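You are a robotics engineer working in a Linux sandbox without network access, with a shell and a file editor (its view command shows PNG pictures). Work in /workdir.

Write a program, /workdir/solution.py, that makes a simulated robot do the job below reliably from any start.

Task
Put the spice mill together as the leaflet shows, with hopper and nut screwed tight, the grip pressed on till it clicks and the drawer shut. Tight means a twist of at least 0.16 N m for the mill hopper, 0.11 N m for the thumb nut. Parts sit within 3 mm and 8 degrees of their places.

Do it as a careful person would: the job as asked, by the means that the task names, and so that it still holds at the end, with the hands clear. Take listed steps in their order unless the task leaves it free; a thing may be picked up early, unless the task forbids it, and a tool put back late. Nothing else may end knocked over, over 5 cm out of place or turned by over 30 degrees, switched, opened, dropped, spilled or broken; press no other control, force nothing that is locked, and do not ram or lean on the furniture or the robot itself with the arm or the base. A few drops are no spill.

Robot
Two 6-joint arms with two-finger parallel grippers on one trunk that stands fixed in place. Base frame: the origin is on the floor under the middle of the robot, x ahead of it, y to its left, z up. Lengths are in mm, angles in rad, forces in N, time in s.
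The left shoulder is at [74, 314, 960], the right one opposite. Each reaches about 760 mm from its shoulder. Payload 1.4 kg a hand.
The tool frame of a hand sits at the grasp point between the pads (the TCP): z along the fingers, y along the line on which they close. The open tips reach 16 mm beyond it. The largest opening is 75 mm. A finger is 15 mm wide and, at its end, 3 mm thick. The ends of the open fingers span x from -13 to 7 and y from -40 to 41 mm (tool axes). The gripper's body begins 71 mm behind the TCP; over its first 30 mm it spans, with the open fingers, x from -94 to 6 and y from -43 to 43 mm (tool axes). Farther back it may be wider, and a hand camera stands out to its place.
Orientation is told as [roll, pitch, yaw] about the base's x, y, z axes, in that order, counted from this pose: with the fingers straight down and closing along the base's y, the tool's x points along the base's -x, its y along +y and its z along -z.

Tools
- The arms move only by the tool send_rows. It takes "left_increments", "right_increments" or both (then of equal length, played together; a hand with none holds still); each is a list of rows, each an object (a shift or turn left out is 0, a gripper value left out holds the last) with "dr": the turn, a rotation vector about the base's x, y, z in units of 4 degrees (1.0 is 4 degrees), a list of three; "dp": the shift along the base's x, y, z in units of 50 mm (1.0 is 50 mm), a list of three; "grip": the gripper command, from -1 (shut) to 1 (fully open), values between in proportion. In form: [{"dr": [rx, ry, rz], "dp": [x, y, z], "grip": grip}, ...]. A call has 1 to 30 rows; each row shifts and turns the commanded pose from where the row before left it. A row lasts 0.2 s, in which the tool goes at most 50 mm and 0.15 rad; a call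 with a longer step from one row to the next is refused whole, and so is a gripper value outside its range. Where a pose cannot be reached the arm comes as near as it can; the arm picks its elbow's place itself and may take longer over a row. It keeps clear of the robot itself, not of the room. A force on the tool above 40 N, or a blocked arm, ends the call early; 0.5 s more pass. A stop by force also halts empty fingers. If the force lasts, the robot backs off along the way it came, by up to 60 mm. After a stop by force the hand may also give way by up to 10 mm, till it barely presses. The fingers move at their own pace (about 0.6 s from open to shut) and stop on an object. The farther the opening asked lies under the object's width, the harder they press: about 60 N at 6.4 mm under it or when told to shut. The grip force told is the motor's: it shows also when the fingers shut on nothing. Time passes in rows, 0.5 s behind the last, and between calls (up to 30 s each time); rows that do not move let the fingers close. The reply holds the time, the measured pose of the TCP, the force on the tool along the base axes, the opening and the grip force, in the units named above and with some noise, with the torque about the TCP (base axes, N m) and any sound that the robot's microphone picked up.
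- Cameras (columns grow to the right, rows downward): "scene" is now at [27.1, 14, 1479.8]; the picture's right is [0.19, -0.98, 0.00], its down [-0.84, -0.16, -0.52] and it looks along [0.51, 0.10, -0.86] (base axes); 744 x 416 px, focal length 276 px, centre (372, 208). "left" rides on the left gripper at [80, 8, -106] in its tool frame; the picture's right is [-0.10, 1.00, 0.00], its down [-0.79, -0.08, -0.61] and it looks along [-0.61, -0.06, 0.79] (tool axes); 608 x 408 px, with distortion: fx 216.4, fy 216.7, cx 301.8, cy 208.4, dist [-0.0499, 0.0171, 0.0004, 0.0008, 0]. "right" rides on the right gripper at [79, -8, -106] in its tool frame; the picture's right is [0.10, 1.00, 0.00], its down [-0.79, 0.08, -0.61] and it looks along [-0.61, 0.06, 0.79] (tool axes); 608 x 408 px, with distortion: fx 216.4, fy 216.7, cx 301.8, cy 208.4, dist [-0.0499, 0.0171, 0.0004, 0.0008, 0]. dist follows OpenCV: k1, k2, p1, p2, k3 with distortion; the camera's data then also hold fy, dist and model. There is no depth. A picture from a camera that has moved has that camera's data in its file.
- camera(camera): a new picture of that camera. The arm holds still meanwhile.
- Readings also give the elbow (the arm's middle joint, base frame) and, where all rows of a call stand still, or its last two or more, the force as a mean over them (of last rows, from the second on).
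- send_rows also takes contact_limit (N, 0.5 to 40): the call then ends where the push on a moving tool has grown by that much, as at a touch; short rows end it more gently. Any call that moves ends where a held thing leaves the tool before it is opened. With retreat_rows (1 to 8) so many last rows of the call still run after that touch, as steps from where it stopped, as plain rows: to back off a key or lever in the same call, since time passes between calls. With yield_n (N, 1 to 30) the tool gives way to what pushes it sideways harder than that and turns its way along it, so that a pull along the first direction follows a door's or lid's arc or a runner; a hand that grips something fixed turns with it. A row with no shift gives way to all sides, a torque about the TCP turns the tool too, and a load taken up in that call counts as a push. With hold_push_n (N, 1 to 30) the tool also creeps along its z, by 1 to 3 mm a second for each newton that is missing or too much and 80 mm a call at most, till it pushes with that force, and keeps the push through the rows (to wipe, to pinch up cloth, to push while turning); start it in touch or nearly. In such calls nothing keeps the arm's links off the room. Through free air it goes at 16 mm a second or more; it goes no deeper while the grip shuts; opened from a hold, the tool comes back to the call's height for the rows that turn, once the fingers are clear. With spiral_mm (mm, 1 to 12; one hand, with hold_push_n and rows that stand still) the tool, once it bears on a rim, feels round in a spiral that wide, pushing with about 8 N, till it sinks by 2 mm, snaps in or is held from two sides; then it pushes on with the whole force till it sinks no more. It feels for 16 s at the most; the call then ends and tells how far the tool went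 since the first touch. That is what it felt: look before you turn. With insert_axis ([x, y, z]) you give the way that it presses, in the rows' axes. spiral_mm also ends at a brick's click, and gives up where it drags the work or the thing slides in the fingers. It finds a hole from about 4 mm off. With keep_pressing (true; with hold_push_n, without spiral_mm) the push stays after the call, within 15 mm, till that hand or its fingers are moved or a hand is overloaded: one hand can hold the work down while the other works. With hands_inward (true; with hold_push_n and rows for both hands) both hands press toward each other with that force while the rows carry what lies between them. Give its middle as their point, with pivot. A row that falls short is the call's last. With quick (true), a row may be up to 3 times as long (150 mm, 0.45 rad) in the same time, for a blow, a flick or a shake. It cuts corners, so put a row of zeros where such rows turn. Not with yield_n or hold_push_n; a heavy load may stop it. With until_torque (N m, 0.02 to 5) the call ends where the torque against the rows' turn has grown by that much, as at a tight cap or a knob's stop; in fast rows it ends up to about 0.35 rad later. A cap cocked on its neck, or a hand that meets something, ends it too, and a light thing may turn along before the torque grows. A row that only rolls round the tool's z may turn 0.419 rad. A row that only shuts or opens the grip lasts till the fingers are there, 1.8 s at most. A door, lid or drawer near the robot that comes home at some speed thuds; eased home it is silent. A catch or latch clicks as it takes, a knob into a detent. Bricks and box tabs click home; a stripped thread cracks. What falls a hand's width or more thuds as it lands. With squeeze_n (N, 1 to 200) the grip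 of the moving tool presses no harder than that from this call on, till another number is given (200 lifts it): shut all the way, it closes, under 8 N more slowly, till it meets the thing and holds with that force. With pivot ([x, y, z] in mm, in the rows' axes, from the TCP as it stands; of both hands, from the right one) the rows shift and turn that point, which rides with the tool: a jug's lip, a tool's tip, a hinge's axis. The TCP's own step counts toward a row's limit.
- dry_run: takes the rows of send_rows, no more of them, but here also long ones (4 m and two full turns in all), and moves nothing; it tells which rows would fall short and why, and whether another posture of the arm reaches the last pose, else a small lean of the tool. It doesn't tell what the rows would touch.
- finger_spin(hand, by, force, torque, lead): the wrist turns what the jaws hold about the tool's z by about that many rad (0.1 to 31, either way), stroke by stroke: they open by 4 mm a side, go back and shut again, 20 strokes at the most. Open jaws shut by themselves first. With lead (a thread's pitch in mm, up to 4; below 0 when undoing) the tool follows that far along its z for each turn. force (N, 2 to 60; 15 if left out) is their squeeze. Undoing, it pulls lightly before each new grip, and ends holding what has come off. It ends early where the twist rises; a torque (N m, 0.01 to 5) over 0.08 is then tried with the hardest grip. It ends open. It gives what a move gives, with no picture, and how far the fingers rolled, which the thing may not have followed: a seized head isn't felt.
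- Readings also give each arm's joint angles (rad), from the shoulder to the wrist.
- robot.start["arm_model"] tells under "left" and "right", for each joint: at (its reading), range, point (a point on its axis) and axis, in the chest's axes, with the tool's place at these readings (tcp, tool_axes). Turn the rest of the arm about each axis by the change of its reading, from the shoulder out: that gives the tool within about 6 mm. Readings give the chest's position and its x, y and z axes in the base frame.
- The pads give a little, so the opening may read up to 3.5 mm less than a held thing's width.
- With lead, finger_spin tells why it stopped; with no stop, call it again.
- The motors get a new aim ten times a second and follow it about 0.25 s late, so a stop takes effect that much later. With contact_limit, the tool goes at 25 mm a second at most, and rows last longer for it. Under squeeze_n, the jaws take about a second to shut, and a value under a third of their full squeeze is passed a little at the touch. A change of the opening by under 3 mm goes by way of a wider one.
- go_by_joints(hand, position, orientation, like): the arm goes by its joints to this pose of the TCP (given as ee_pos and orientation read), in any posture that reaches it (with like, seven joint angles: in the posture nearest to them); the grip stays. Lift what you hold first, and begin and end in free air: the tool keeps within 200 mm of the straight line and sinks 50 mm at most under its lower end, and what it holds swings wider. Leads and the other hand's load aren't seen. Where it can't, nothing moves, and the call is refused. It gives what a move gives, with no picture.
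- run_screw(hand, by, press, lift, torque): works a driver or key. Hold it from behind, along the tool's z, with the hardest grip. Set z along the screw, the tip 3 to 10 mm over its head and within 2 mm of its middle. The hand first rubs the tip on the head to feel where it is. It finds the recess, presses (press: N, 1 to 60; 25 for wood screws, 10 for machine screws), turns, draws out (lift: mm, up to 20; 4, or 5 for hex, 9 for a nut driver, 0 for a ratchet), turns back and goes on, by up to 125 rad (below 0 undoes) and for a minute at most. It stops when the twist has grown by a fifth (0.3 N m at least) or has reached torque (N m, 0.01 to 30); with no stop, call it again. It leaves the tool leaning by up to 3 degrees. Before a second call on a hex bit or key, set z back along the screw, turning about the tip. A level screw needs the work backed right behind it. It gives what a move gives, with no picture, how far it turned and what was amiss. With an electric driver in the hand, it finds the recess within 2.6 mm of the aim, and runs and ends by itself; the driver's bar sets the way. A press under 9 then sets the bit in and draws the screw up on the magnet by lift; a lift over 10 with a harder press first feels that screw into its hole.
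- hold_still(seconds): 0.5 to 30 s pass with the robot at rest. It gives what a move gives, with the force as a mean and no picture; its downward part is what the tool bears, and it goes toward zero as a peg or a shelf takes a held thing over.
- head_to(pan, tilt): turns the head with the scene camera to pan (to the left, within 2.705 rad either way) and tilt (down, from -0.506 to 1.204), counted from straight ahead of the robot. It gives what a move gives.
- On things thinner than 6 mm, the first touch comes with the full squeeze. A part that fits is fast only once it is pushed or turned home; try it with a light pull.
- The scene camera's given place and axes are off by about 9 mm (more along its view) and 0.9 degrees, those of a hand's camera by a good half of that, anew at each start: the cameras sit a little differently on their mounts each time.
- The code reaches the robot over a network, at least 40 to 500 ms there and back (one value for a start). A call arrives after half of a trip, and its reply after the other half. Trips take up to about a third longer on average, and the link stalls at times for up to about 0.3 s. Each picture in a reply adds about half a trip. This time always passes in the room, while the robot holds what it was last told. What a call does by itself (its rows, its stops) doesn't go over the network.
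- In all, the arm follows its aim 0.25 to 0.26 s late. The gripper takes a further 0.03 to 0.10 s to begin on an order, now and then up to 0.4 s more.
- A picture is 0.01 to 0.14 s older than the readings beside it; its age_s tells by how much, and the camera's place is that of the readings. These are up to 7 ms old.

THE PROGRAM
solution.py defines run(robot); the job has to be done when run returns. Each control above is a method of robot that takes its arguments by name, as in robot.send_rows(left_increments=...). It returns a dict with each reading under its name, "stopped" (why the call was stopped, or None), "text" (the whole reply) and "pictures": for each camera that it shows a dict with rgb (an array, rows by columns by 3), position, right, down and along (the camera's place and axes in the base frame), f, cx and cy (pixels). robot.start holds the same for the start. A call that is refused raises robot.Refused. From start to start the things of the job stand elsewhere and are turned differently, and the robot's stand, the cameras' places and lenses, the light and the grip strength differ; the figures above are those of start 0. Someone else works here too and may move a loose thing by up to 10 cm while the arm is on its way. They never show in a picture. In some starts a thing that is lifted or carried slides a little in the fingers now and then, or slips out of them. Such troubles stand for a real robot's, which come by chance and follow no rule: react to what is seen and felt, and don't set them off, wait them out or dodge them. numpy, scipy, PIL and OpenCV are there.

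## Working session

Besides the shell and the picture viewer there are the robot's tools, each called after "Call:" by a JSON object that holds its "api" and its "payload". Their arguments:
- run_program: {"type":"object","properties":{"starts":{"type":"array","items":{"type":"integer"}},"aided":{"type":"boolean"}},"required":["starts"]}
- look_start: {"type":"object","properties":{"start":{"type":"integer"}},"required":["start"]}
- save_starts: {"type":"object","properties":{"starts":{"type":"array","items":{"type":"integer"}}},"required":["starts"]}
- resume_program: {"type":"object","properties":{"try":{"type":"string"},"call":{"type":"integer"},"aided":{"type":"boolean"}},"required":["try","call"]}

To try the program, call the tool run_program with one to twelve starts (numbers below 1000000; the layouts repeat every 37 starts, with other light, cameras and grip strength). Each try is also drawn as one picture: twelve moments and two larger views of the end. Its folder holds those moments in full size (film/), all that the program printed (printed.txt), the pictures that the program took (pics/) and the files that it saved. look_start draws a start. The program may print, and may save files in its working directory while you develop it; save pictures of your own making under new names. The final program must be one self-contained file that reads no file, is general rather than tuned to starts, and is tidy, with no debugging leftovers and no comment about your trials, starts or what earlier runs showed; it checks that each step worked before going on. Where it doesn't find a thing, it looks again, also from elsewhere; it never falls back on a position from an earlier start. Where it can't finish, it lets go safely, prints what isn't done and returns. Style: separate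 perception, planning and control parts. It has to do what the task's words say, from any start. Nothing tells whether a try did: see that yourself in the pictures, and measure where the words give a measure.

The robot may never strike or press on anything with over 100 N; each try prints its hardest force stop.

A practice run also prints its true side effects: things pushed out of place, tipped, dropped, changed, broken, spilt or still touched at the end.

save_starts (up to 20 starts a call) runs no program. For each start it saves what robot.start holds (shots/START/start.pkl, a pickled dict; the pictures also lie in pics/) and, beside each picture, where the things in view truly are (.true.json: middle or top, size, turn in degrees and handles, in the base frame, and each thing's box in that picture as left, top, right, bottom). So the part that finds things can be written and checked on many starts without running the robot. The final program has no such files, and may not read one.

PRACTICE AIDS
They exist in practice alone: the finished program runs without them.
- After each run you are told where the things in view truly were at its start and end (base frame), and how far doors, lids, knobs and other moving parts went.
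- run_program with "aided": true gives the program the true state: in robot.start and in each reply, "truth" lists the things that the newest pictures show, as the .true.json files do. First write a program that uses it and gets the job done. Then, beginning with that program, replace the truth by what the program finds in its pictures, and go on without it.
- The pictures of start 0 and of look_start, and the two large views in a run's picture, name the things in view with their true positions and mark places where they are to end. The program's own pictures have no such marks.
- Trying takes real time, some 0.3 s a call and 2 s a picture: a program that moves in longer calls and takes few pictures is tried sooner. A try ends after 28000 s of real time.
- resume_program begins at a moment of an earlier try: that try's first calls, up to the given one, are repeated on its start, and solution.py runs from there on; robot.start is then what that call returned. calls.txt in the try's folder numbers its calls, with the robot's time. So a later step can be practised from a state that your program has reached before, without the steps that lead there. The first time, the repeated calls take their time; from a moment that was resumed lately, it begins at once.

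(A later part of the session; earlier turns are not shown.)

```bash
cd /workdir && cat src/p6_job.py
```

```text
# ======================================================================================
# The job
# ======================================================================================

FOUND = 0.55
TIME_LIMIT = 3000.0
PARKED = {name: tool([220, 500 * side, 1010]) for name, side in SIDES.items()}
# Room above the table that the hands leave alone while things may be anywhere in it.
LOW_CLUTTER = Shape(box((-230, 260), (-520, 520), (0, 62), UNKNOWN))
HIGH_CLUTTER = Shape(box((-230, 260), (-520, 520), (0, 135), UNKNOWN))
SEARCH_PATTERN = [(0, 0), (0, 0), (2.2, 0), (-2.2, 0), (0, 2), (0, -2)] + [
    tuple(radius * level(angle)[:2]) for radius in (3.6, 5.5) for angle in (0, 3.1, 1, 4.2, 2.1, 5.2)]


class Mover:
    """Takes the arms from place to place among the things."""

    def __init__(self, body, world):
        self.body, self.world, self.whim = body, world, 0.0

    def space(self, arm, *without, clutter=None, parked=False, whim=0.0):
        other = self.body.other(arm)
        balls = other.kin.balls(other.kin.inverse(PARKED[other.name]), 75) if parked else other.balls()
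        extra = [(clutter, self.world.board)] if clutter else []
        return Space(arm.kin, self.world.board, self.world.things(*without) + extra, balls, whim)

    def spaces(self, *without):
        """Each arm's room while the other one is parked."""
        return {name: self.space(arm, *without, parked=True, whim=self.whim)
                for name, arm in self.body.arms.items()}

    def travel(self, arm, frame, clutter=None):
        goal = arm.kin.inverse(frame)
        if norm((goal - arm.q) * JOINT_LEVERS) < 25 and frame is PARKED[arm.name]:
            return
        if arm.kin.slack(goal) < 0:
            raise Setback(f"the {arm.name} arm can't reach its next pose")
        route = self.space(arm, clutter=clutter).route(arm.q, goal, arm.gap, arm.load())
        if route is None:
            raise Setback(f"no free way for the {arm.name} arm")
        for posture in route:
            arm.swing_to(posture)

    def reach(self, arm, frame, clutter):
        """Travels to a pose that can be done without; tells whether the arm got there."""
        try:
            self.travel(arm, frame, clutter)
        except Setback:
            return False
        return True

    def park(self, *arms):
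        for arm in arms or self.body.arms.values():
            self.travel(arm, PARKED[arm.name])

    def open(self, arm, gap):
        """Sets the opening of empty fingers, and first takes them away from what they might touch."""
        gaps = np.linspace(arm.gap, gap, 4) if abs(gap - arm.gap) > 1.5 else ()
        if any(min(self.space(arm).clearances(arm.q[None], between)) < 6 for between in gaps):
            self.park(arm)
        arm.open(gap)

    def rise(self, arm, height):
        """Goes straight up by this much, or as far as the arm reaches."""
        frames = shifted(arm.pose, np.linspace(0, height, int(height / 20) + 2)[1:, None] * Z)
        frames = frames[arm.kin.slack(arm.kin.inverse(frames)) > 0]
        if len(frames):
            arm.glide(*frames, pace=20)
            arm.learn_sag(0.9 if arm.part else 0.5)


class Observer:
    """Keeps the world up to date by looking."""

    def __init__(self, body, world, mover):
        self.body, self.world, self.mover = body, world, mover
        self.last_seen, self.missed_at = {}, {part: [] for part in PARTS}

    def survey(self):
        """Finds board and case, calibrates cameras and arms on them, and finds the parts."""
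        world = self.world
        self.mover.park()
        self.find_furniture()
        self.calibrate()
        world.loose[spindle] = Fit(world.board @ BLOCK_ON_BOARD @ pose(BLOCK_FLOOR * Z),
                                   floor=BOARD_TOP + BLOCK_FLOOR, play=0.02)
        views = []
        for name, arm in self.body.arms.items():
            for aside in (130, 310):
                views += self.look_at(apply(world.board, [10, SIDES[name] * aside, 0]), 270, 0, [arm])
            self.mover.travel(arm, PARKED[name], LOW_CLUTTER)
        views.append(self.body.look("scene"))
        for part in (drawer, hopper, cover, crank, collar, nut, grip, ring):
            self.find_in(views, part)

    def find_furniture(self):
        body, world = self.body, self.world
        for clear, head in itertools.product((0.74, 0.55), (None, (0.3, 0.9), (-0.3, 0.9), (0.1, 1.05))):
            if head:
                body.turn_head(*head)
            body.calibration = None
            view = body.look("scene")
            board = find_board(view)
            calibration = Calibration({name: arm.kin for name, arm in body.arms.items()},
                                      levelled(board.frame), levelled(board.frame))
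            calibration.add("scene", "board", Sighting(view, BOARD, board, (0.3, 0.0005)))
            calibration.solve(2)
            body.calibration, world.board = calibration, calibration.places["board"]
            case = self.find_case(body.place(view, "scene"))
            spy.log("board %.2f case %.2f" % (board.support, case.score))  #dev
            if board.support > clear and case.score > FOUND:
                calibration.first["case"] = levelled(case.frame)
                calibration.add("scene", "case", Sighting(view, CASE, case, (0.3, 0.0005)))
                calibration.solve(1)
                world.board, world.case = calibration.places["board"], calibration.places["case"]
                return
        raise Impasse("the board with the mill's case is not to be seen")

    def find_case(self, view):
        world = self.world
        ways = [(rotation, BOARD_TOP, 0.004, 1) for rotation in about(2, TURNS)]
        shape, members = world.mill()
        return locate([view], shape, lambda point: ways, (world.board, *TABLE),
                      world.things(*members, *world.mounted), 2)

    def calibrate(self):
        body, world, calibration = self.body, self.world, self.body.calibration
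        taken = []
        for name, arm in body.arms.items():
            space = self.mover.space(arm, clutter=HIGH_CLUTTER)
            frames = calibration_views(space, apply(world.case, CASE.middle), 5)
            views, gaps = [], []
            for index, (frame, gap) in enumerate(zip(frames, (75, 50, 25, 8, 75))):
                arm.open(gap)
                self.mover.reach(arm, frame, HIGH_CLUTTER)
                view = body.look(name)
                prior = spread(18, 0.06) if index < 3 else spread(8, 0.04)
                fit = track(view, CASE, calibration.places["case"], prior, [], 16)
                spy.log("cal %s %.2f" % (name, fit.score), 2)  #dev
                if fit.score > FOUND:
                    calibration.add(name, "case", Sighting(view, CASE, fit))
                    calibration.solve(1)
                views.append(view)
                gaps.append(round(arm.gap, 1))
            calibration.add(name, "fingers", find_fingers(views, gaps, arm.kin.given_mount))
            taken += [(name, view) for view in views]
            self.mover.travel(arm, PARKED[name], HIGH_CLUTTER)
        calibration.solve(2)
        for name, view in taken:
            view.frame = calibration.camera(name, view.given)
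            fit = refine([(view, BOARD, [(CASE, calibration.places["case"])])],
                         calibration.places["board"], spread(2, 0.004), (3, 2, 1.3, 0.9))
            calibration.add(name, "board", Sighting(view, BOARD, fit))
        misfits = calibration.solve(2)
        world.board, world.case = calibration.places["board"], calibration.places["case"]
        spy.calibrated(body, world, misfits)  #dev

    def mind_the_time(self):
        if self.body.readings["time"] > TIME_LIMIT:
            raise Impasse("it takes too long")

    def look_at(self, point, reach, bearing, arms=None):
        """A picture of a point by the hand that is best placed for it; none if neither can."""
        self.mind_the_time()
        arms = arms or list(self.body.arms.values())
        options = [(*lookout(self.mover.space(arm, clutter=LOW_CLUTTER, parked=True), point, reach, bearing), arm)
                   for arm in arms]
        _, frame, arm = min(options, key=lambda option: option[0] + norm(option[2].pose[:3, 3] - point) / 600)
        if frame is None:
            return []
        self.mover.park(self.body.other(arm))
        if arm.part is None:
            self.mover.open(arm, 75)
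        return [self.body.look(arm.name)] if self.mover.reach(arm, frame, LOW_CLUTTER) else []

    def find_in(self, views, part):
        """Looks for a part in pictures; places where a close look did not show it count for less."""
        world = self.world

        def ways(point):
            trust = 0.85 ** sum(norm((point - place)[:2]) < 45 for place in self.missed_at[part])
            return [(*way, odds * trust) for *way, odds in ways_to_lie(part, world.board, point)]

        fit = locate(views, part.shape, ways, (world.board, *TABLE), world.things(part))
        spy.found(world, part, fit, "find")  #dev
        if fit.score > part.clear:
            world.loose[part] = replace(fit, odds=max(fit.odds, 0.9))
        return fit.score > part.clear

    def search(self, part):
        """Looks for a part around where it was last, and then all over the table from several sides."""
        world, near = self.world, self.last_seen.get(part)
        if near is not None and norm((near - world.case[:3, 3])[:2]) < 130 and self.find_on_mill(part):
            return
        spots = [(apply(world.board, [x, y, 0]), bearing) for bearing in (0.6, -0.6)
                 for x, y in ((0, 280), (0, -280), (-90, 0), (130, 180), (130, -180))]
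        if near is not None:
            spots.sort(key=lambda spot: norm(spot[0] - near))
            spots[:0] = [(np.r_[near[:2], BOARD_TOP], bearing) for bearing in (0, 0.7)]
        views = []
        for point, bearing in spots:
            views = views[-1:] + self.look_at(point, 230, bearing)
            if self.find_in(views, part):
                return

    def lose(self, part):
        self.last_seen[part] = self.world.loose.pop(part).frame[:3, 3]

    def look_on_mill(self, part):
        """A fresh look for a part on its way into the mill; the fit is in the case's frame."""
        world = self.world
        for view in self.look_at(apply(world.case @ world.seat(part), part.shape.middle), 210, 0):
            return self.sight_mounted(view, self.sight_mill(view), part)
        return Fit(world.seat(part))

    def find_on_mill(self, part):
        """Looks whether a lost part has stayed on its way into the mill, or dropped into place."""
        world, fit = self.world, self.look_on_mill(part)
        off = (fit.frame - world.seat(part))[:3, 3]
        spy.log("on mill? %s %.2f %s" % (part.name, fit.score, off.round(1)))  #dev
        if fit.score < part.clear - 0.13:
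            return False
        if part is drawer:
            world.mounted[part] = shifted(drawer.seat, off[1] * Y)
        elif norm(off) < 2.5 and not part.thread and part is not grip:
            world.mounted[part] = world.seat(part)
        else:
            world.loose[part] = Fit(world.case @ fit.frame, play=0.05)
            if part.thread and norm(off) < part.thread.length + 3.5:
                world.screwed[part] = 0.0
        return True

    def check_table(self):
        """Makes sure with the head camera that the things are where they were last seen, and
        searches for those that are not."""
        world = self.world
        self.mind_the_time()
        self.mover.park()
        view = self.body.look("scene")
        self.follow_board(view)
        shape, members = world.mill()
        mill = track(view, shape, world.case, spread((3, 3, 1), (0.005, 0.005, 0.03)), world.things(*members), 2)
        moved = step_between(world.case, mill.frame, world.case[:3, 3])
        spy.log("mill in scene %.2f %s %.1f" % (mill.score, moved[:3].round(1), np.degrees(moved[5])), 2)  #dev
        if mill.score < FOUND or norm(moved[:2]) > 5 or abs(moved[5]) > 0.035:
            self.refind_case(view)
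        for part, fit in list(world.loose.items()):
            others = world.things(part)
            if part is spindle or fit.floor is None or visibility(view, part.shape, fit.frame, others) < 0.8:
                continue
            spy.log("  still %s %.2f" % (part.name, overlap(view, part.shape, fit.frame, others, 3)), 3)  #dev
            if overlap(view, part.shape, fit.frame, others, 3) < 0.15:
                spy.log("GONE " + part.name)  #dev
                self.lose(part)
        for part in PARTS:
            if not world.knows(part):
                self.search(part)

    def follow_board(self, view):
        """If the board has slid, so has all that stands on it."""
        world = self.world
        fit = refine([(view, BOARD, world.things())], world.board, spread((10, 10, 0.01), (1e-4, 1e-4, 0.02)),
                     (5, 4, 3, 2, 1.3, 0.9))
        moved = step_between(world.board, fit.frame, world.board[:3, 3])
        spy.log("board in scene %.2f %s %.1f" % (fit.support, moved[:3].round(1), np.degrees(moved[5])), 2)  #dev
        if fit.support > 0.4 and norm(moved[:2]) + 200 * abs(moved[5]) > 4:
            spy.log("BOARD MOVED")  #dev
            motion = levelled(fit.frame) @ inv(world.board)
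            world.board, world.case = motion @ world.board, motion @ world.case
            for loose in world.loose.values():
                if loose.floor != TABLE_TOP:
                    loose.frame = motion @ loose.frame

    def refind_case(self, scene):
        world = self.world
        shape, members = world.mill()
        fit = self.find_case(scene)
        spy.log("REFIND CASE %.2f" % fit.score)  #dev
        if fit.score > FOUND:
            world.case = levelled(fit.frame)
        for bearing in (0, 0.6):
            for view in self.look_at(apply(world.case, CASE.middle), 260, bearing):
                fit = track(view, shape, world.case, spread((5, 5, 1), (0.004, 0.004, 0.04)), world.things(*members))
                if fit.score > FOUND:
                    world.case = levelled(fit.frame)
                    return
        raise Impasse("the mill's case is not to be found")

    def sight_lying(self, arm, part):
        """A close look at a loose part; tells whether it still lies as it was thought to."""
        world, view = self.world, self.body.look(arm.name)
        known, others = world.loose[part], world.things(part)
        if part in world.screwed:
            known.frame = self.sight_mill(view) @ world.on_thread(part)
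            return True
        fit = rest_on_floor(view, part.shape, known, others)
        spy.found(world, part, fit, "close")  #dev
        if fit.floor is not None and (part is not spindle or fit.score < part.clear):
            middle = apply(inv(world.board) @ known.frame, part.shape.middle)[:2]
            reach = 12 if fit.score > part.clear else 50
< truncated lines 303-591 >
... self.world
        self.carry(arm, shifted(start, HOVER * Z))
        arm.settle(shifted(start, 20 * Z) @ arm.grasp, 3)
        for _ in range(3):
            case, _ = self.line_up(arm, 20)
            way = drawer_way(case, drawer_side(world.case, arm.kin)) @ arm.grasp
            free = np.isfinite(self.mover.space(arm).costs(way, 75))
            way = way[:7 + int(free[7]) + int(free[7:].all())]
            arm.settle(shifted(way[0], 3 * Z))
            for stretch in (way[:7], way[6:]):
                arm.glide(*stretch[:-1], shifted(stretch[-1], 2 * case[:3, 1]), pace=3.5)
                out = drawer.seat[1, 3] - (inv(case) @ arm.held_pose)[1, 3]
                if out > DRAWER.high[1] - 15 or len(way) == 7:
                    break
            spy.log("drawer out %.1f way %d F %s" % (out, len(way), arm.reading("ft_force")))  #dev
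            if out < DRAWER.high[1] - 15:
                world.mounted[drawer] = shifted(drawer.seat, -out * Y)
                arm.release()
                return self.mover.rise(arm, HOVER)
            arm.glide(shifted(arm.pose, -8 * case[:3, 1]), way[0], shifted(way[0], 20 * Z), pace=6)
        raise Setback("the drawer doesn't go into its opening")

    def shut_drawer(self):
        """Pushes the drawer in by its knob until it stops where it is shut."""
        world, observer = self.world, self.observer
        for _ in range(4):
            out = drawer.seat[1, 3] - world.mounted[drawer][1, 3]
            name, grasp, left = plan_shutting(self.mover.spaces(drawer), world.case, out)
            if name is None:
                raise Impasse("the drawer's knob is out of reach")
            arm = self.body.arms[name]
            self.mover.park(self.body.other(arm))
            self.mover.open(arm, max(grasp.gap, 55))
            self.mover.travel(arm, shifted(world.case @ world.mounted[drawer] @ grasp.frame, HOVER * Z))
            view = self.body.look(name)
            case = observer.sight_mill(view)
            fit = observer.sight_mounted(view, case, drawer)
            spy.log("knob %s gap %.0f p%.0f left %.0f: seen %.2f %s, thought out %.1f" % (name, grasp.gap, np.degrees(grasp.pitch), left, fit.score, fit.frame[:3, 3].round(1), out))  #dev
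            point = np.array(grasp.hold.point)
            at = apply(fit.frame if fit.score > 0.4 else world.mounted[drawer], point) - point
            out = self.push_drawer(arm, case, at, grasp, left)
            shut = not left and out < 3.5
            world.mounted[drawer] = drawer.seat if shut else shifted(drawer.seat, -max(out, 2) * Y)
            self.mover.rise(arm, HOVER)
            if shut:
                return
        raise Setback("the drawer doesn't shut")

    def push_drawer(self, arm, case, at, grasp, left):
        """Pushes the drawer from this place until it is `left` short of shut; gives how far out it stays."""
        if grasp.gap:
            self.pinch(arm, drawer, case @ pose(at), grasp)
        else:
            self.come_down(arm, case @ pose(at - 5 * Y) @ grasp.frame, 0)
        held = arm.grasp if arm.part else grasp.frame
        depths = np.linspace(at[1] + 3, drawer.seat[1, 3] + (-left if left else 12), 5)
        heights = drawer.seat[2, 3] + np.array([1, 2, 2, 2, 2 if left else 5])
        arm.glide(*(case @ pose(np.c_[0 * depths, depths, heights]) @ held), pace=6)
        out = drawer.seat[1, 3] - (inv(case) @ arm.pose @ inv(held))[1, 3]
        spy.log("pushed: out %.1f F %s" % (out, arm.reading("ft_force")))  #dev
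        if arm.part:
            arm.release()
        else:
            arm.glide(shifted(arm.pose, -8 * case[:3, 1]))
        return out

    def hover(self, arm, end):
        """Takes the held part to just above where it goes onto the mill."""
        self.carry(arm, shifted(end, (arm.part.entry + 30) * Z))
        arm.settle(shifted(end, (arm.part.entry + 14) * Z) @ arm.grasp, 4)

    @staticmethod
    def probes(arm):
        """Small shifts to try in turn where a part meets an edge."""
        ahead = level(heading(-arm.pose[:3, 0]))
        return np.array(SEARCH_PATTERN) @ [ahead, np.cross(Z, ahead)]

    def put_on(self, arm, end):
        """Takes the held part over the mill and lets it down, feeling about where it meets an
        edge.  Gives the pose in which it has come to rest."""
        part = arm.part
        self.hover(arm, end)
        _, seat = self.line_up(arm, part.entry + 14)
        landing, top = part.thread.length if part.thread else 0, part.entry + 4
        for count, shift in enumerate(self.probes(arm)):
            self.descend(arm, shifted(seat, shift), top, landing)
            spy.log("  lower %s: %.1f F %s" % (SEARCH_PATTERN[count], self.height(arm, seat), arm.reading("ft_force")))  #dev
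            if part is crank and 3 < self.height(arm, seat) < 18:
                self.find_square(arm, shifted(seat, shift))
            if self.height(arm, seat) > landing + 2.8 and count % 4 < 2:
                _, seat = self.sight_seat(arm)
                spy.log("  seen at %s" % (arm.held_pose - seat)[:3, 3].round(1))  #dev
            if self.height(arm, seat) < landing + part.leeway:
                return shifted(seat, self.height(arm, seat) * Z)
            top = min(self.height(arm, seat) + 4, part.entry + 4)
            arm.glide(shifted(arm.pose, 6 * Z))
        raise Setback(f"the {part.name} doesn't go down to its seat")

    def press_on(self, arm, end):
        """Feels for the crank's pin with the grip, lightly as the crank turns away at a push, and
        presses harder and harder until it clicks.  Gives the pose in which the grip is fast."""
        self.hover(arm, end)
        self.body.clicked = False
        for shift in self.probes(arm):
            _, seat = self.line_up(arm, grip.entry + 12)
            seated = shifted(seat, shift) @ arm.grasp
            arm.settle(shifted(seated, (grip.entry + 4) * Z))
            arm.glide(shifted(seated, 9 * Z), pace=5)
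            spy.log("  touch %s: %.1f F %s" % (shift.round(1), self.height(arm, seat), arm.reading("ft_force")))  #dev
            if self.height(arm, seat) < 14.5:
                arm.glide(shifted(seated, -5 * Z), pace=5)
                spy.log("  down: %.1f F %s" % (self.height(arm, seat), arm.reading("ft_force")))  #dev
            for force in (6, 10, 14):
                if -3.5 < self.height(arm, seat) < 14.5 and not self.body.clicked:
                    arm.press(force)
                    spy.log("  press %d: %.1f F %s" % (force, self.height(arm, seat), arm.reading("ft_force")))  #dev
            arm.relax()
            if self.body.clicked or (abs(self.height(arm, seat)) < 4 and not self.comes_off(arm)):
                return shifted(seat, min(self.height(arm, seat), 2) * Z)
            arm.glide(shifted(arm.pose, (grip.entry + 12 - self.height(arm, seat)) * Z), pace=8)
        raise Setback("the grip doesn't click onto its pin")

    @staticmethod
    def height(arm, seat):
        return (arm.held_pose - seat)[2, 3]

    def descend(self, arm, seat, top, bottom):
        """Lets the held part straight down between two heights, or until something holds it up."""
        arm.settle(shifted(seat, top * Z) @ arm.grasp)
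        for height in np.linspace(top, bottom, int((top - bottom) / 25) + 2)[1:]:
            arm.glide(shifted(seat, (height - 6 * (height == bottom)) * Z) @ arm.grasp, pace=6)
            if self.height(arm, seat) > height + 4:
                break

    def find_square(self, arm, seat):
        """Turns the crank to and fro on the spindle's square until it drops, and back again."""
        seated, axis, angle = seat @ arm.grasp, seat[:3, 3], 0.0
        low, high = self.mover.space(arm).free_turn(shifted(seated, 8 * Z), axis, arm.gap)
        for end in (min(high, 0.9), max(low, -0.9), min(high, 1.7), max(low, -1.7), 0.0):
            dropped = self.height(arm, seat) < 8
            end = 0.0 if dropped else end
            angles = np.linspace(angle, end, int(abs(end - angle) / (0.14 if dropped else 0.06)) + 2)
            arm.glide(*revolved(shifted(seated, (-2 if dropped else 5) * Z), angles, axis))
            spy.log("  square %.2f: %.1f" % (end, self.height(arm, seat)))  #dev
            angle = end
            if end == 0:
                break
        arm.glide(shifted(seated, -6 * Z))

    def fasten(self, arm, rest):
        """Makes the held part fast where it rests on the mill, lets go of it, and checks it."""
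        world, part = self.world, arm.part
        if part.thread:
            self.screw(arm, rest)
        world.mounted[part] = world.seat(part)
        if part is grip:
            self.swing_crank(arm)
        arm.release()
        view = self.body.look(arm.name)
        self.mover.rise(arm, max(35, BOARD_TOP + 205 - arm.pose[2, 3]) if spindle in world.mounted else 40)
        self.verify(view, part)

    def screw(self, arm, rest):
        """Screws the held part tight.  For the nut the other hand steadies the crank, and afterwards
        takes it back by as much as it has given way."""
        world, part, start = self.world, arm.part, rest @ arm.grasp
        world.screwed.setdefault(part, 0.0)
        helper = self.steady_crank(arm) if part is nut else None
        steadied = helper and helper.pose
        low, high = self.mover.space(arm).free_turn(start, rest[:3, 3], min(75, arm.width + 13))
        spy.log("strokes %.2f %.2f" % (low, high))  #dev
        if high - low < 0.4:
            raise Setback(f"there is no room to turn the {part.name}")
        tight = Screwing(arm, start, rest[:3, 3], max(low, -2.0), min(high, 2.0), world.screwed).run()
        if not tight:
            if part is hopper and self.comes_off(arm):
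                del world.screwed[part]
            raise Setback(f"the {part.name} doesn't get tight")
        if helper:
            arm.release()
            helper.glide(steadied, pace=6)
            helper.open(36)
            helper.glide(helper.pose @ pose(-HOVER * Z))

    @staticmethod
    def comes_off(arm):
        """Whether a light pull lifts the held part.  Not for the nut: the spindle would come along."""
        before = arm.pose[2, 3]
        arm.glide(shifted(arm.pose, 14 * Z))
        arm.relax()
        return arm.pose[2, 3] > before + 6

    def steady_crank(self, arm):
        """Puts the other hand's fingers on both sides of the crank's end."""
        world, helper = self.world, self.body.other(arm)
        spaces = {arm.name: self.mover.space(arm), helper.name: self.mover.space(helper)}
        _, _, frame, _ = plan_steadying(spaces, world.case @ world.mounted[crank], arm.name)
        if frame is None:
            raise Setback("the crank can't be steadied")
        on_crank = inv(world.case @ world.mounted[crank]) @ frame
        helper.open(44)
        self.mover.travel(helper, frame @ pose(-HOVER * Z))
        view = self.body.look(helper.name)
        case = self.observer.sight_mill(view)
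        self.observer.sight_crank(view, case)
        frame = case @ world.mounted[crank] @ on_crank
        helper.open(36)
        helper.settle(frame @ pose(-22 * Z), 2.5)
        helper.settle(frame, 1.8)
        helper.open(23)
        return helper

    def swing_crank(self, arm):
        """Takes the crank round by its grip toward the direction that the leaflet shows."""
        world = self.world
        for _ in range(3):
            view = self.body.look(arm.name)
            case = self.observer.sight_mill(view)
            self.observer.sight_crank(view, case)
            world.mounted[grip] = world.seat(grip)
            start, axis = arm.pose, case[:3, 3]
            angle = np.clip(-world.crank_turn, *self.mover.space(arm, crank, grip).free_turn(start, axis, 44))
            if abs(angle) < 0.02:
                break
            arm.glide(*revolved(start, np.linspace(0, angle, int(abs(angle) / 0.1) + 2)[1:], axis))
            world.crank_turn += wrap(heading(arm.held_pose[:3, 3] - axis)
                                     - heading((start @ inv(arm.grasp))[:3, 3] - axis))
            world.mounted.update({part: world.seat(part) for part in (crank, grip)})
            spy.log("swung to %.1f" % np.degrees(world.crank_turn))  #dev

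    def verify(self, view, part):
        """Checks in a picture that a part sits on its seat; if not, it counts as loose or lost."""
        world, observer = self.world, self.observer
        case = observer.sight_mill(view)
        fit = observer.sight_mounted(view, case, part)
        spy.verified(world, part, fit, (fit.frame - world.seat(part))[:3, 3], angle_between(fit.frame[:3, 2], Z))  #dev
        if part.thread or (observer.sight_crank(view, case) if part is crank else self.is_seated(part, fit)):
            return
        fit = observer.look_on_mill(part)
        spy.verified(world, part, fit, (fit.frame - world.seat(part))[:3, 3], angle_between(fit.frame[:3, 2], Z))  #dev
        if not self.is_seated(part, fit):
            del world.mounted[part]
            if fit.score > part.clear - 0.13:
                world.loose[part] = Fit(world.case @ fit.frame, play=0.05)
            raise Setback(f"the {part.name} is not on its seat")

    def is_seated(self, part, fit):
        """A faint sighting shows that a part is there, but only a clear one how high it sits."""
        too_high = (fit.frame - self.world.seat(part))[2, 3] > 3.7
        return fit.score > part.clear - 0.22 and not (too_high and fit.score > FOUND)

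    def inspect(self):
        """A last look at the drawer, which is shut again if it has crept out."""
        world, observer = self.world, self.observer
        front = apply(world.case @ drawer.seat, KNOB[0].point)
        arm = min(self.body.arms.values(), key=lambda arm: abs(unit(front - arm.kin.base) @ world.case[:3, 1] - 0.3))
        for view in observer.look_at(front, 220, 0, [arm]):
            fit = observer.sight_mounted(view, observer.sight_mill(view), drawer)
            out = (drawer.seat - fit.frame)[1, 3]
            spy.log("INSPECT drawer %.2f out %.1f" % (fit.score, out))  #dev
            if fit.score > 0.4 and out > 4:
                world.mounted[drawer] = shifted(drawer.seat, -out * Y)
                self.shut_drawer()

    def stand_clear(self):
        """Empties the hands and takes them away from the things."""
        try:
            self.free_hands()
        except (Setback, Impasse):
            pass
        for arm in self.body.arms.values():
            try:
                self.mover.park(arm)
            except Setback:
                self.mover.rise(arm, 60)


def run(robot):
    assembler = Assembler(robot)
    try:
        assembler.assemble()
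        print("The spice mill is put together.")
    except (Impasse, Setback, robot.Refused) as reason:
        missing = ", ".join(part.name for part in PARTS if part not in assembler.done)
        print(f"Not finished: {reason}. Not done: {missing or 'shutting the drawer'}.")
    assembler.stand_clear()
    spy.end(assembler)  #dev
```

```bash
cd /workdir && sed -n 268,565p src/p6_job.py
```

```text
        if fit.support > 0.4 and norm(moved[:2]) + 200 * abs(moved[5]) > 4:
            spy.log("BOARD MOVED")  #dev
            motion = levelled(fit.frame) @ inv(world.board)
            world.board, world.case = motion @ world.board, motion @ world.case
            for loose in world.loose.values():
                if loose.floor != TABLE_TOP:
                    loose.frame = motion @ loose.frame

    def refind_case(self, scene):
        world = self.world
        shape, members = world.mill()
        fit = self.find_case(scene)
        spy.log("REFIND CASE %.2f" % fit.score)  #dev
        if fit.score > FOUND:
            world.case = levelled(fit.frame)
        for bearing in (0, 0.6):
            for view in self.look_at(apply(world.case, CASE.middle), 260, bearing):
                fit = track(view, shape, world.case, spread((5, 5, 1), (0.004, 0.004, 0.04)), world.things(*members))
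                if fit.score > FOUND:
                    world.case = levelled(fit.frame)
                    return
        raise Impasse("the mill's case is not to be found")

    def sight_lying(self, arm, part):
        """A close look at a loose part; tells whether it still lies as it was thought to."""
        world, view = self.world, self.body.look(arm.name)
        known, others = world.loose[part], world.things(part)
        if part in world.screwed:
            known.frame = self.sight_mill(view) @ world.on_thread(part)
            return True
        fit = rest_on_floor(view, part.shape, known, others)
        spy.found(world, part, fit, "close")  #dev
        if fit.floor is not None and (part is not spindle or fit.score < part.clear):
            middle = apply(inv(world.board) @ known.frame, part.shape.middle)[:2]
            reach = 12 if fit.score > part.clear else 50
            rival = locate([view], part.shape, lambda point: ways_to_lie(part, world.board, point),
                           (world.board, middle - reach, middle + reach), others, 2)
            if rival.score > 1.06 * fit.score:
                fit = rival
                spy.found(world, part, fit, "RIVAL")  #dev
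        if fit.score < part.clear - 0.05:
            self.missed_at[part].append(apply(known.frame, part.shape.middle))
            self.lose(part)
            return False
        world.loose[part] = right_way_up(view, part, fit, others)
        if world.loose[part] is not fit: spy.log("FLIPPED")  #dev
        return True

    def sight_held(self, arm, view):
        """Finds how the part sits in the fingers, which it may have slid in."""
        part, expected, others = arm.part, arm.held_pose, self.world.things()
        closing = arm.pose[:3, 1]
        ahead = unit(np.cross(closing, Z))
        axes = np.array([ahead, closing, np.cross(ahead, closing)]).T
        lever = apply(expected, part.shape.middle) - apply(arm.pose, 8 * Z)
        fit = rated(refine([(view, part.shape, others)], expected,
                           spread((0.8, 0.5, 1.5), (0.012, 0.03, 0.012), axes, lever)), view, part.shape, others)
        slid = track(view, part.shape, expected, spread((3, 0.5, 6), (0.02, 0.2, 0.03), axes, lever), others)
        spy.held(self.world, arm, expected, fit, slid)  #dev
        fit = slid if slid.score > 1.05 * fit.score else fit
        if fit.score > 0.35:
            arm.grasp = inv(right_way_up(view, part, fit, others).frame) @ arm.pose

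    def sight_mill(self, view):
        """The case's pose as the arm that took this picture has it from there."""
        world = self.world
        shape, members = world.mill()
        others = world.things(*members) + [(arm.part.shape, arm.held_pose)
                                           for arm in self.body.arms.values() if arm.part]
        fit = refine([(view, shape, others)], world.case, spread(2.0, (0.003, 0.003, 0.015)),
                     (4, 3, 2, 1.3, 0.9, 0.8))
        spy.mill(world, None, fit)  #dev
        if fit.support < 0.5 and visibility(view, CASE, world.case, others) < 0.15:
            return world.case
        if fit.support < 0.5:
            wide = track(view, shape, world.case, spread((8, 8, 2), (0.003, 0.003, 0.08)), others, 5)
            spy.mill(world, None, wide)  #dev
            if wide.support > fit.support + 0.1:
                fit, world.case = wide, levelled(wide.frame)
        if fit.support < 0.35:
            raise Setback("the mill is not where it was")
        return fit.frame

    def sight_mounted(self, view, case, part):
        """Finds a part anywhere on its way into its seat; the fit is in the case's frame."""
        others, way = self.world.things(part, case=case), -Y if part is drawer else Z
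        seats = case @ shifted(self.world.seat(part) @ self.world.droop(part),
                               np.arange(0, part.entry + 1, 6)[:, None] * way)
        seats = sorted(seats[1:], key=lambda seat: -overlap(view, part.shape, seat, others, 2))[:2] + [seats[0]]
        prior = spread(1.5 + 2 * abs(way), 0.04, case[:3, :3])
        fit = max((rated(refine([(view, part.shape, others)], seat, prior, (4, 3, 2, 1.3, 0.9, 0.8)),
                         view, part.shape, others) for seat in seats), key=lambda fit: fit.score)
        fit.frame = inv(case) @ fit.frame
        return fit

    def sight_crank(self, view, case):
        """Finds which way the mounted crank points; tells whether it is seen on its seat."""
        world = self.world
        seats = case @ spun(np.radians(np.arange(-60, 61, 3))) @ world.seat(crank) @ world.droop(crank)
        fit = best_of(view, CRANK, seats, lambda seat: spread(0.7, (0.01, 0.025, 0.03), seat[:3, :3],
                                                              seat[:3, :3] @ CRANK.middle),
                      world.things(crank, grip, case=case))
        spy.crank(world, case, fit)  #dev
        if fit.support > 0.5:
            world.mounted[crank] = inv(case) @ fit.frame
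            world.crank_turn = heading(world.mounted[crank][:3, 0])
        return fit.support > 0.5


class Assembler:
    """Does the steps of the leaflet one by one, and checks each."""

    def __init__(self, robot):
        self.body, self.world = Body(robot), World()
        self.mover = Mover(self.body, self.world)
        self.observer = Observer(self.body, self.world, self.mover)
        self.done = []
        spy.job = self  #dev

    def assemble(self):
        for arm in self.body.arms.values():
            arm.open(75)
        self.persist(self.observer.survey)
        for part in PARTS:
            self.persist(self.install, part)
            self.done.append(part)
        self.persist(self.inspect)

    def persist(self, step, *parts):
        """Repeats a step until it has worked, and sorts things out after each setback."""
        for setbacks in range(8):
            self.mover.whim = 1.5 * (setbacks > 1)
            try:
                if setbacks:
                    self.free_hands()
                return step(*parts)
            except Setback as setback:
                print(f"Trying again: {setback}.")
                spy.setback(setback)  #dev
        raise Impasse("too many setbacks")

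    def free_hands(self):
        """Puts down what the hands hold, or lets go of it where it is fast, and lifts them off."""
        world = self.world
        for part in world.screwed.keys() - world.mounted.keys():
            world.loose[part] = Fit(world.case @ world.on_thread(part))
        for arm in sorted(self.body.arms.values(), key=lambda arm: arm.part is None):
            if arm.part in world.screwed or arm.part in world.mounted:
                arm.release()
            if arm.part:
                self.mover.rise(arm, self.lift_for(arm.part, arm.held_pose))
                self.put_away(arm)
            elif arm.pose[2, 3] < BOARD_TOP + 215:
                arm.open(min(75, arm.gap + 16))
                self.mover.rise(arm, 60)

    def install(self, part):
        """Brings a part to its seat, by as many moves as that takes."""
        world = self.world
        for _ in range(10):
            if part in world.mounted:
                return self.shut_drawer() if part is drawer else None
            self.observer.check_table()
            if part in world.mounted:
                continue
            if part not in world.loose:
                raise Setback(f"the {part.name} is not to be found")
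            move = self.plan(part)
            spy.move(move)  #dev
            arm = self.body.arms[move.arm]
            if not self.take(arm, move):
                continue
            if move.part in world.screwed:
                self.fasten(arm, arm.held_pose)
                continue
            self.mover.rise(arm, self.lift_for(move.part, move.start))
            if not move.mounts:
                self.put_down(arm, move.end)
            elif part is drawer:
                self.insert_drawer(arm, move.end)
            elif part is grip:
                self.fasten(arm, self.press_on(arm, move.end))
            else:
                self.fasten(arm, self.put_on(arm, move.end))
        raise Setback(f"the {part.name} doesn't get to the mill")

    def lift_for(self, part, frame):
        """How far a part has to rise to come free of whatever guides it."""
        local = inv(self.world.case) @ frame
        seat = self.world.seat(part)
        if norm((local - seat)[:2, 3]) < 25 and part is not drawer:
            return max(HOVER, seat[2, 3] + part.entry + 15 - local[2, 3])
        return HOVER

    def plan(self, part):
        """The next move toward mounting a part, which may be to set another one aside."""
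        world, mover = self.world, self.mover
        in_lane = [other for other, fit in world.loose.items() if part is drawer
                   and other not in (drawer, spindle) and world.in_lane(other.shape, fit.frame)]
        spaces = goals = mover.spaces(part)
        if part is crank:
            world.crank_turn = plan_crank_turn(spaces, world)
        if part is nut:
            _, name, _, beside = plan_steadying(spaces, world.case @ world.mounted[crank])
            goals = {name: beside} if name else spaces
        here = world.loose[part].frame
        neighbours = sorted((other for other in world.loose if other not in (part, spindle)),
                            key=lambda other: norm(world.loose[other].frame[:3, 3] - here[:3, 3]))
        around = [(Shape(box((-110, 110), (-110, 110), (-60, 60), UNKNOWN)), pose(here[:3, 3]))]
        for moved in in_lane + [part] + neighbours[:2]:
            for spare in (9.0, 4.5):
                lift = self.lift_for(moved, world.loose[moved].frame)
                move = (plan_move(spaces, world, part, lift, goals, spare=spare) if moved is part else
                        plan_move(mover.spaces(moved), world, moved, lift, avoid=around, spare=spare))
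                if move:
                    return move
        raise Impasse(f"no way to bring the {part.name} to the mill")

    def take(self, arm, move):
        """Takes hold as planned; False if the part turns out to lie so that a new plan is due."""
        world, part, grasp = self.world, move.part, move.grasp
        self.mover.park(self.body.other(arm))
        self.mover.open(arm, max(grasp.gap, 50))
        self.mover.travel(arm, shifted(move.start @ grasp.frame, HOVER * Z))
        if not self.observer.sight_lying(arm, part):
            return False
        found = world.loose[part].frame
        found = aligned(move.start, found) if part.is_round else found
        change = step_between(move.start, found, apply(found, part.shape.middle))
        floor, free = self.mover.space(arm, part).clearances(arm.kin.inverse(found @ grasp.frame)[None], grasp.gap)
        if norm(change[:3]) > 12 or norm(change[3:]) > 0.3 or not (floor[0] > -3 and free[0] > 0):
            return False
        self.pinch(arm, part, found, grasp, max(0, -floor[0]))
        self.observer.lose(part)
        return True

    @staticmethod
    def come_down(arm, target, gap):
        """Lowers the empty hand onto a pose; gives by how much it misses that."""
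        arm.open(gap)
        arm.settle(shifted(target, 20 * Z), 2.0)
        arm.glide(target, pace=7)
        if 1.8 < norm((arm.pose - target)[:3, 3]) < 8:
            arm.learn_sag()
            arm.glide(target)
        miss = (arm.pose - target)[:3, 3]
        if norm(miss) > 4.5:
            raise Setback("the fingers met something on their way down")
        return miss

    def pinch(self, arm, part, frame, grasp, higher=0.0):
        """Comes down on a part from above and shuts the fingers on it."""
        target = shifted(frame @ grasp.frame, higher * Z)
        miss = self.come_down(arm, target, grasp.gap)
        in_tool = target[:3, :3].T @ (miss + higher * Z)
        arm.close_on(part, grasp.frame @ pose(in_tool * [1, 0, 1]), grasp.hold.width)
        spy.picked(self.world, arm, miss)  #dev

    def carry(self, arm, frame):
        """Takes the held part to a pose in free air."""
        part = arm.part
        try:
            self.mover.travel(arm, frame @ arm.grasp)
        finally:
            self.observer.last_seen[part] = arm.pose[:3, 3]

    def put_down(self, arm, rest):
        world, part = self.world, arm.part
        self.carry(arm, shifted(rest, 35 * Z))
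        self.observer.sight_held(arm, self.body.look(arm.name))
        target = (aligned(arm.held_pose, rest) if part.is_round else rest) @ arm.grasp
        if arm.kin.slack(arm.kin.inverse(target)) < 0:
            target = shifted(arm.pose, (BOARD_TOP - apply(arm.held_pose, part.shape.corners)[:, 2].min()) * Z)
        arm.settle(shifted(target, 10 * Z), 2.5)
        arm.glide(shifted(target, -3 * Z), pace=5)
        upright = rest[2, 2] > 0.99
        world.loose[part] = Fit(target @ inv(arm.grasp), floor=BOARD_TOP, play=0.004 if upright else 0.1)
        arm.release()
        self.mover.rise(arm, HOVER)
        if not upright:
            self.observer.sight_lying(arm, part)

    def put_away(self, arm):
        """Lays the held part on the nearest free spot that the arm can reach with it."""
        part = arm.part
        rests = np.concatenate([rest_poses(self.world, part, [roll])
                                for roll in (0,) * (part is not spindle) + part.rolls])
        rests = variants(part, rests).reshape(-1, 4, 4)
        grasp = Grasp(part.holds[0], 0, min(75, arm.width + 14), arm.grasp)
        costs = pick_costs(self.mover.space(arm), [grasp], rests, (0, HOVER), 0.75)[0]
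        costs += norm(rests[:, :3, 3] - arm.pose[:3, 3], axis=1) / 200 + 3 * (1 - rests[:, 2, 2])
        if not np.isfinite(costs).any():
            raise Impasse(f"no place to put the {part.name} down")
        self.put_down(arm, rests[costs.argmin()])

    def sight_seat(self, arm):
        """Looks at the held part and the mill.  Gives the case's pose as seen, and the pose that
        the part is to go to: its seat, or for the drawer the start of its way in."""
```

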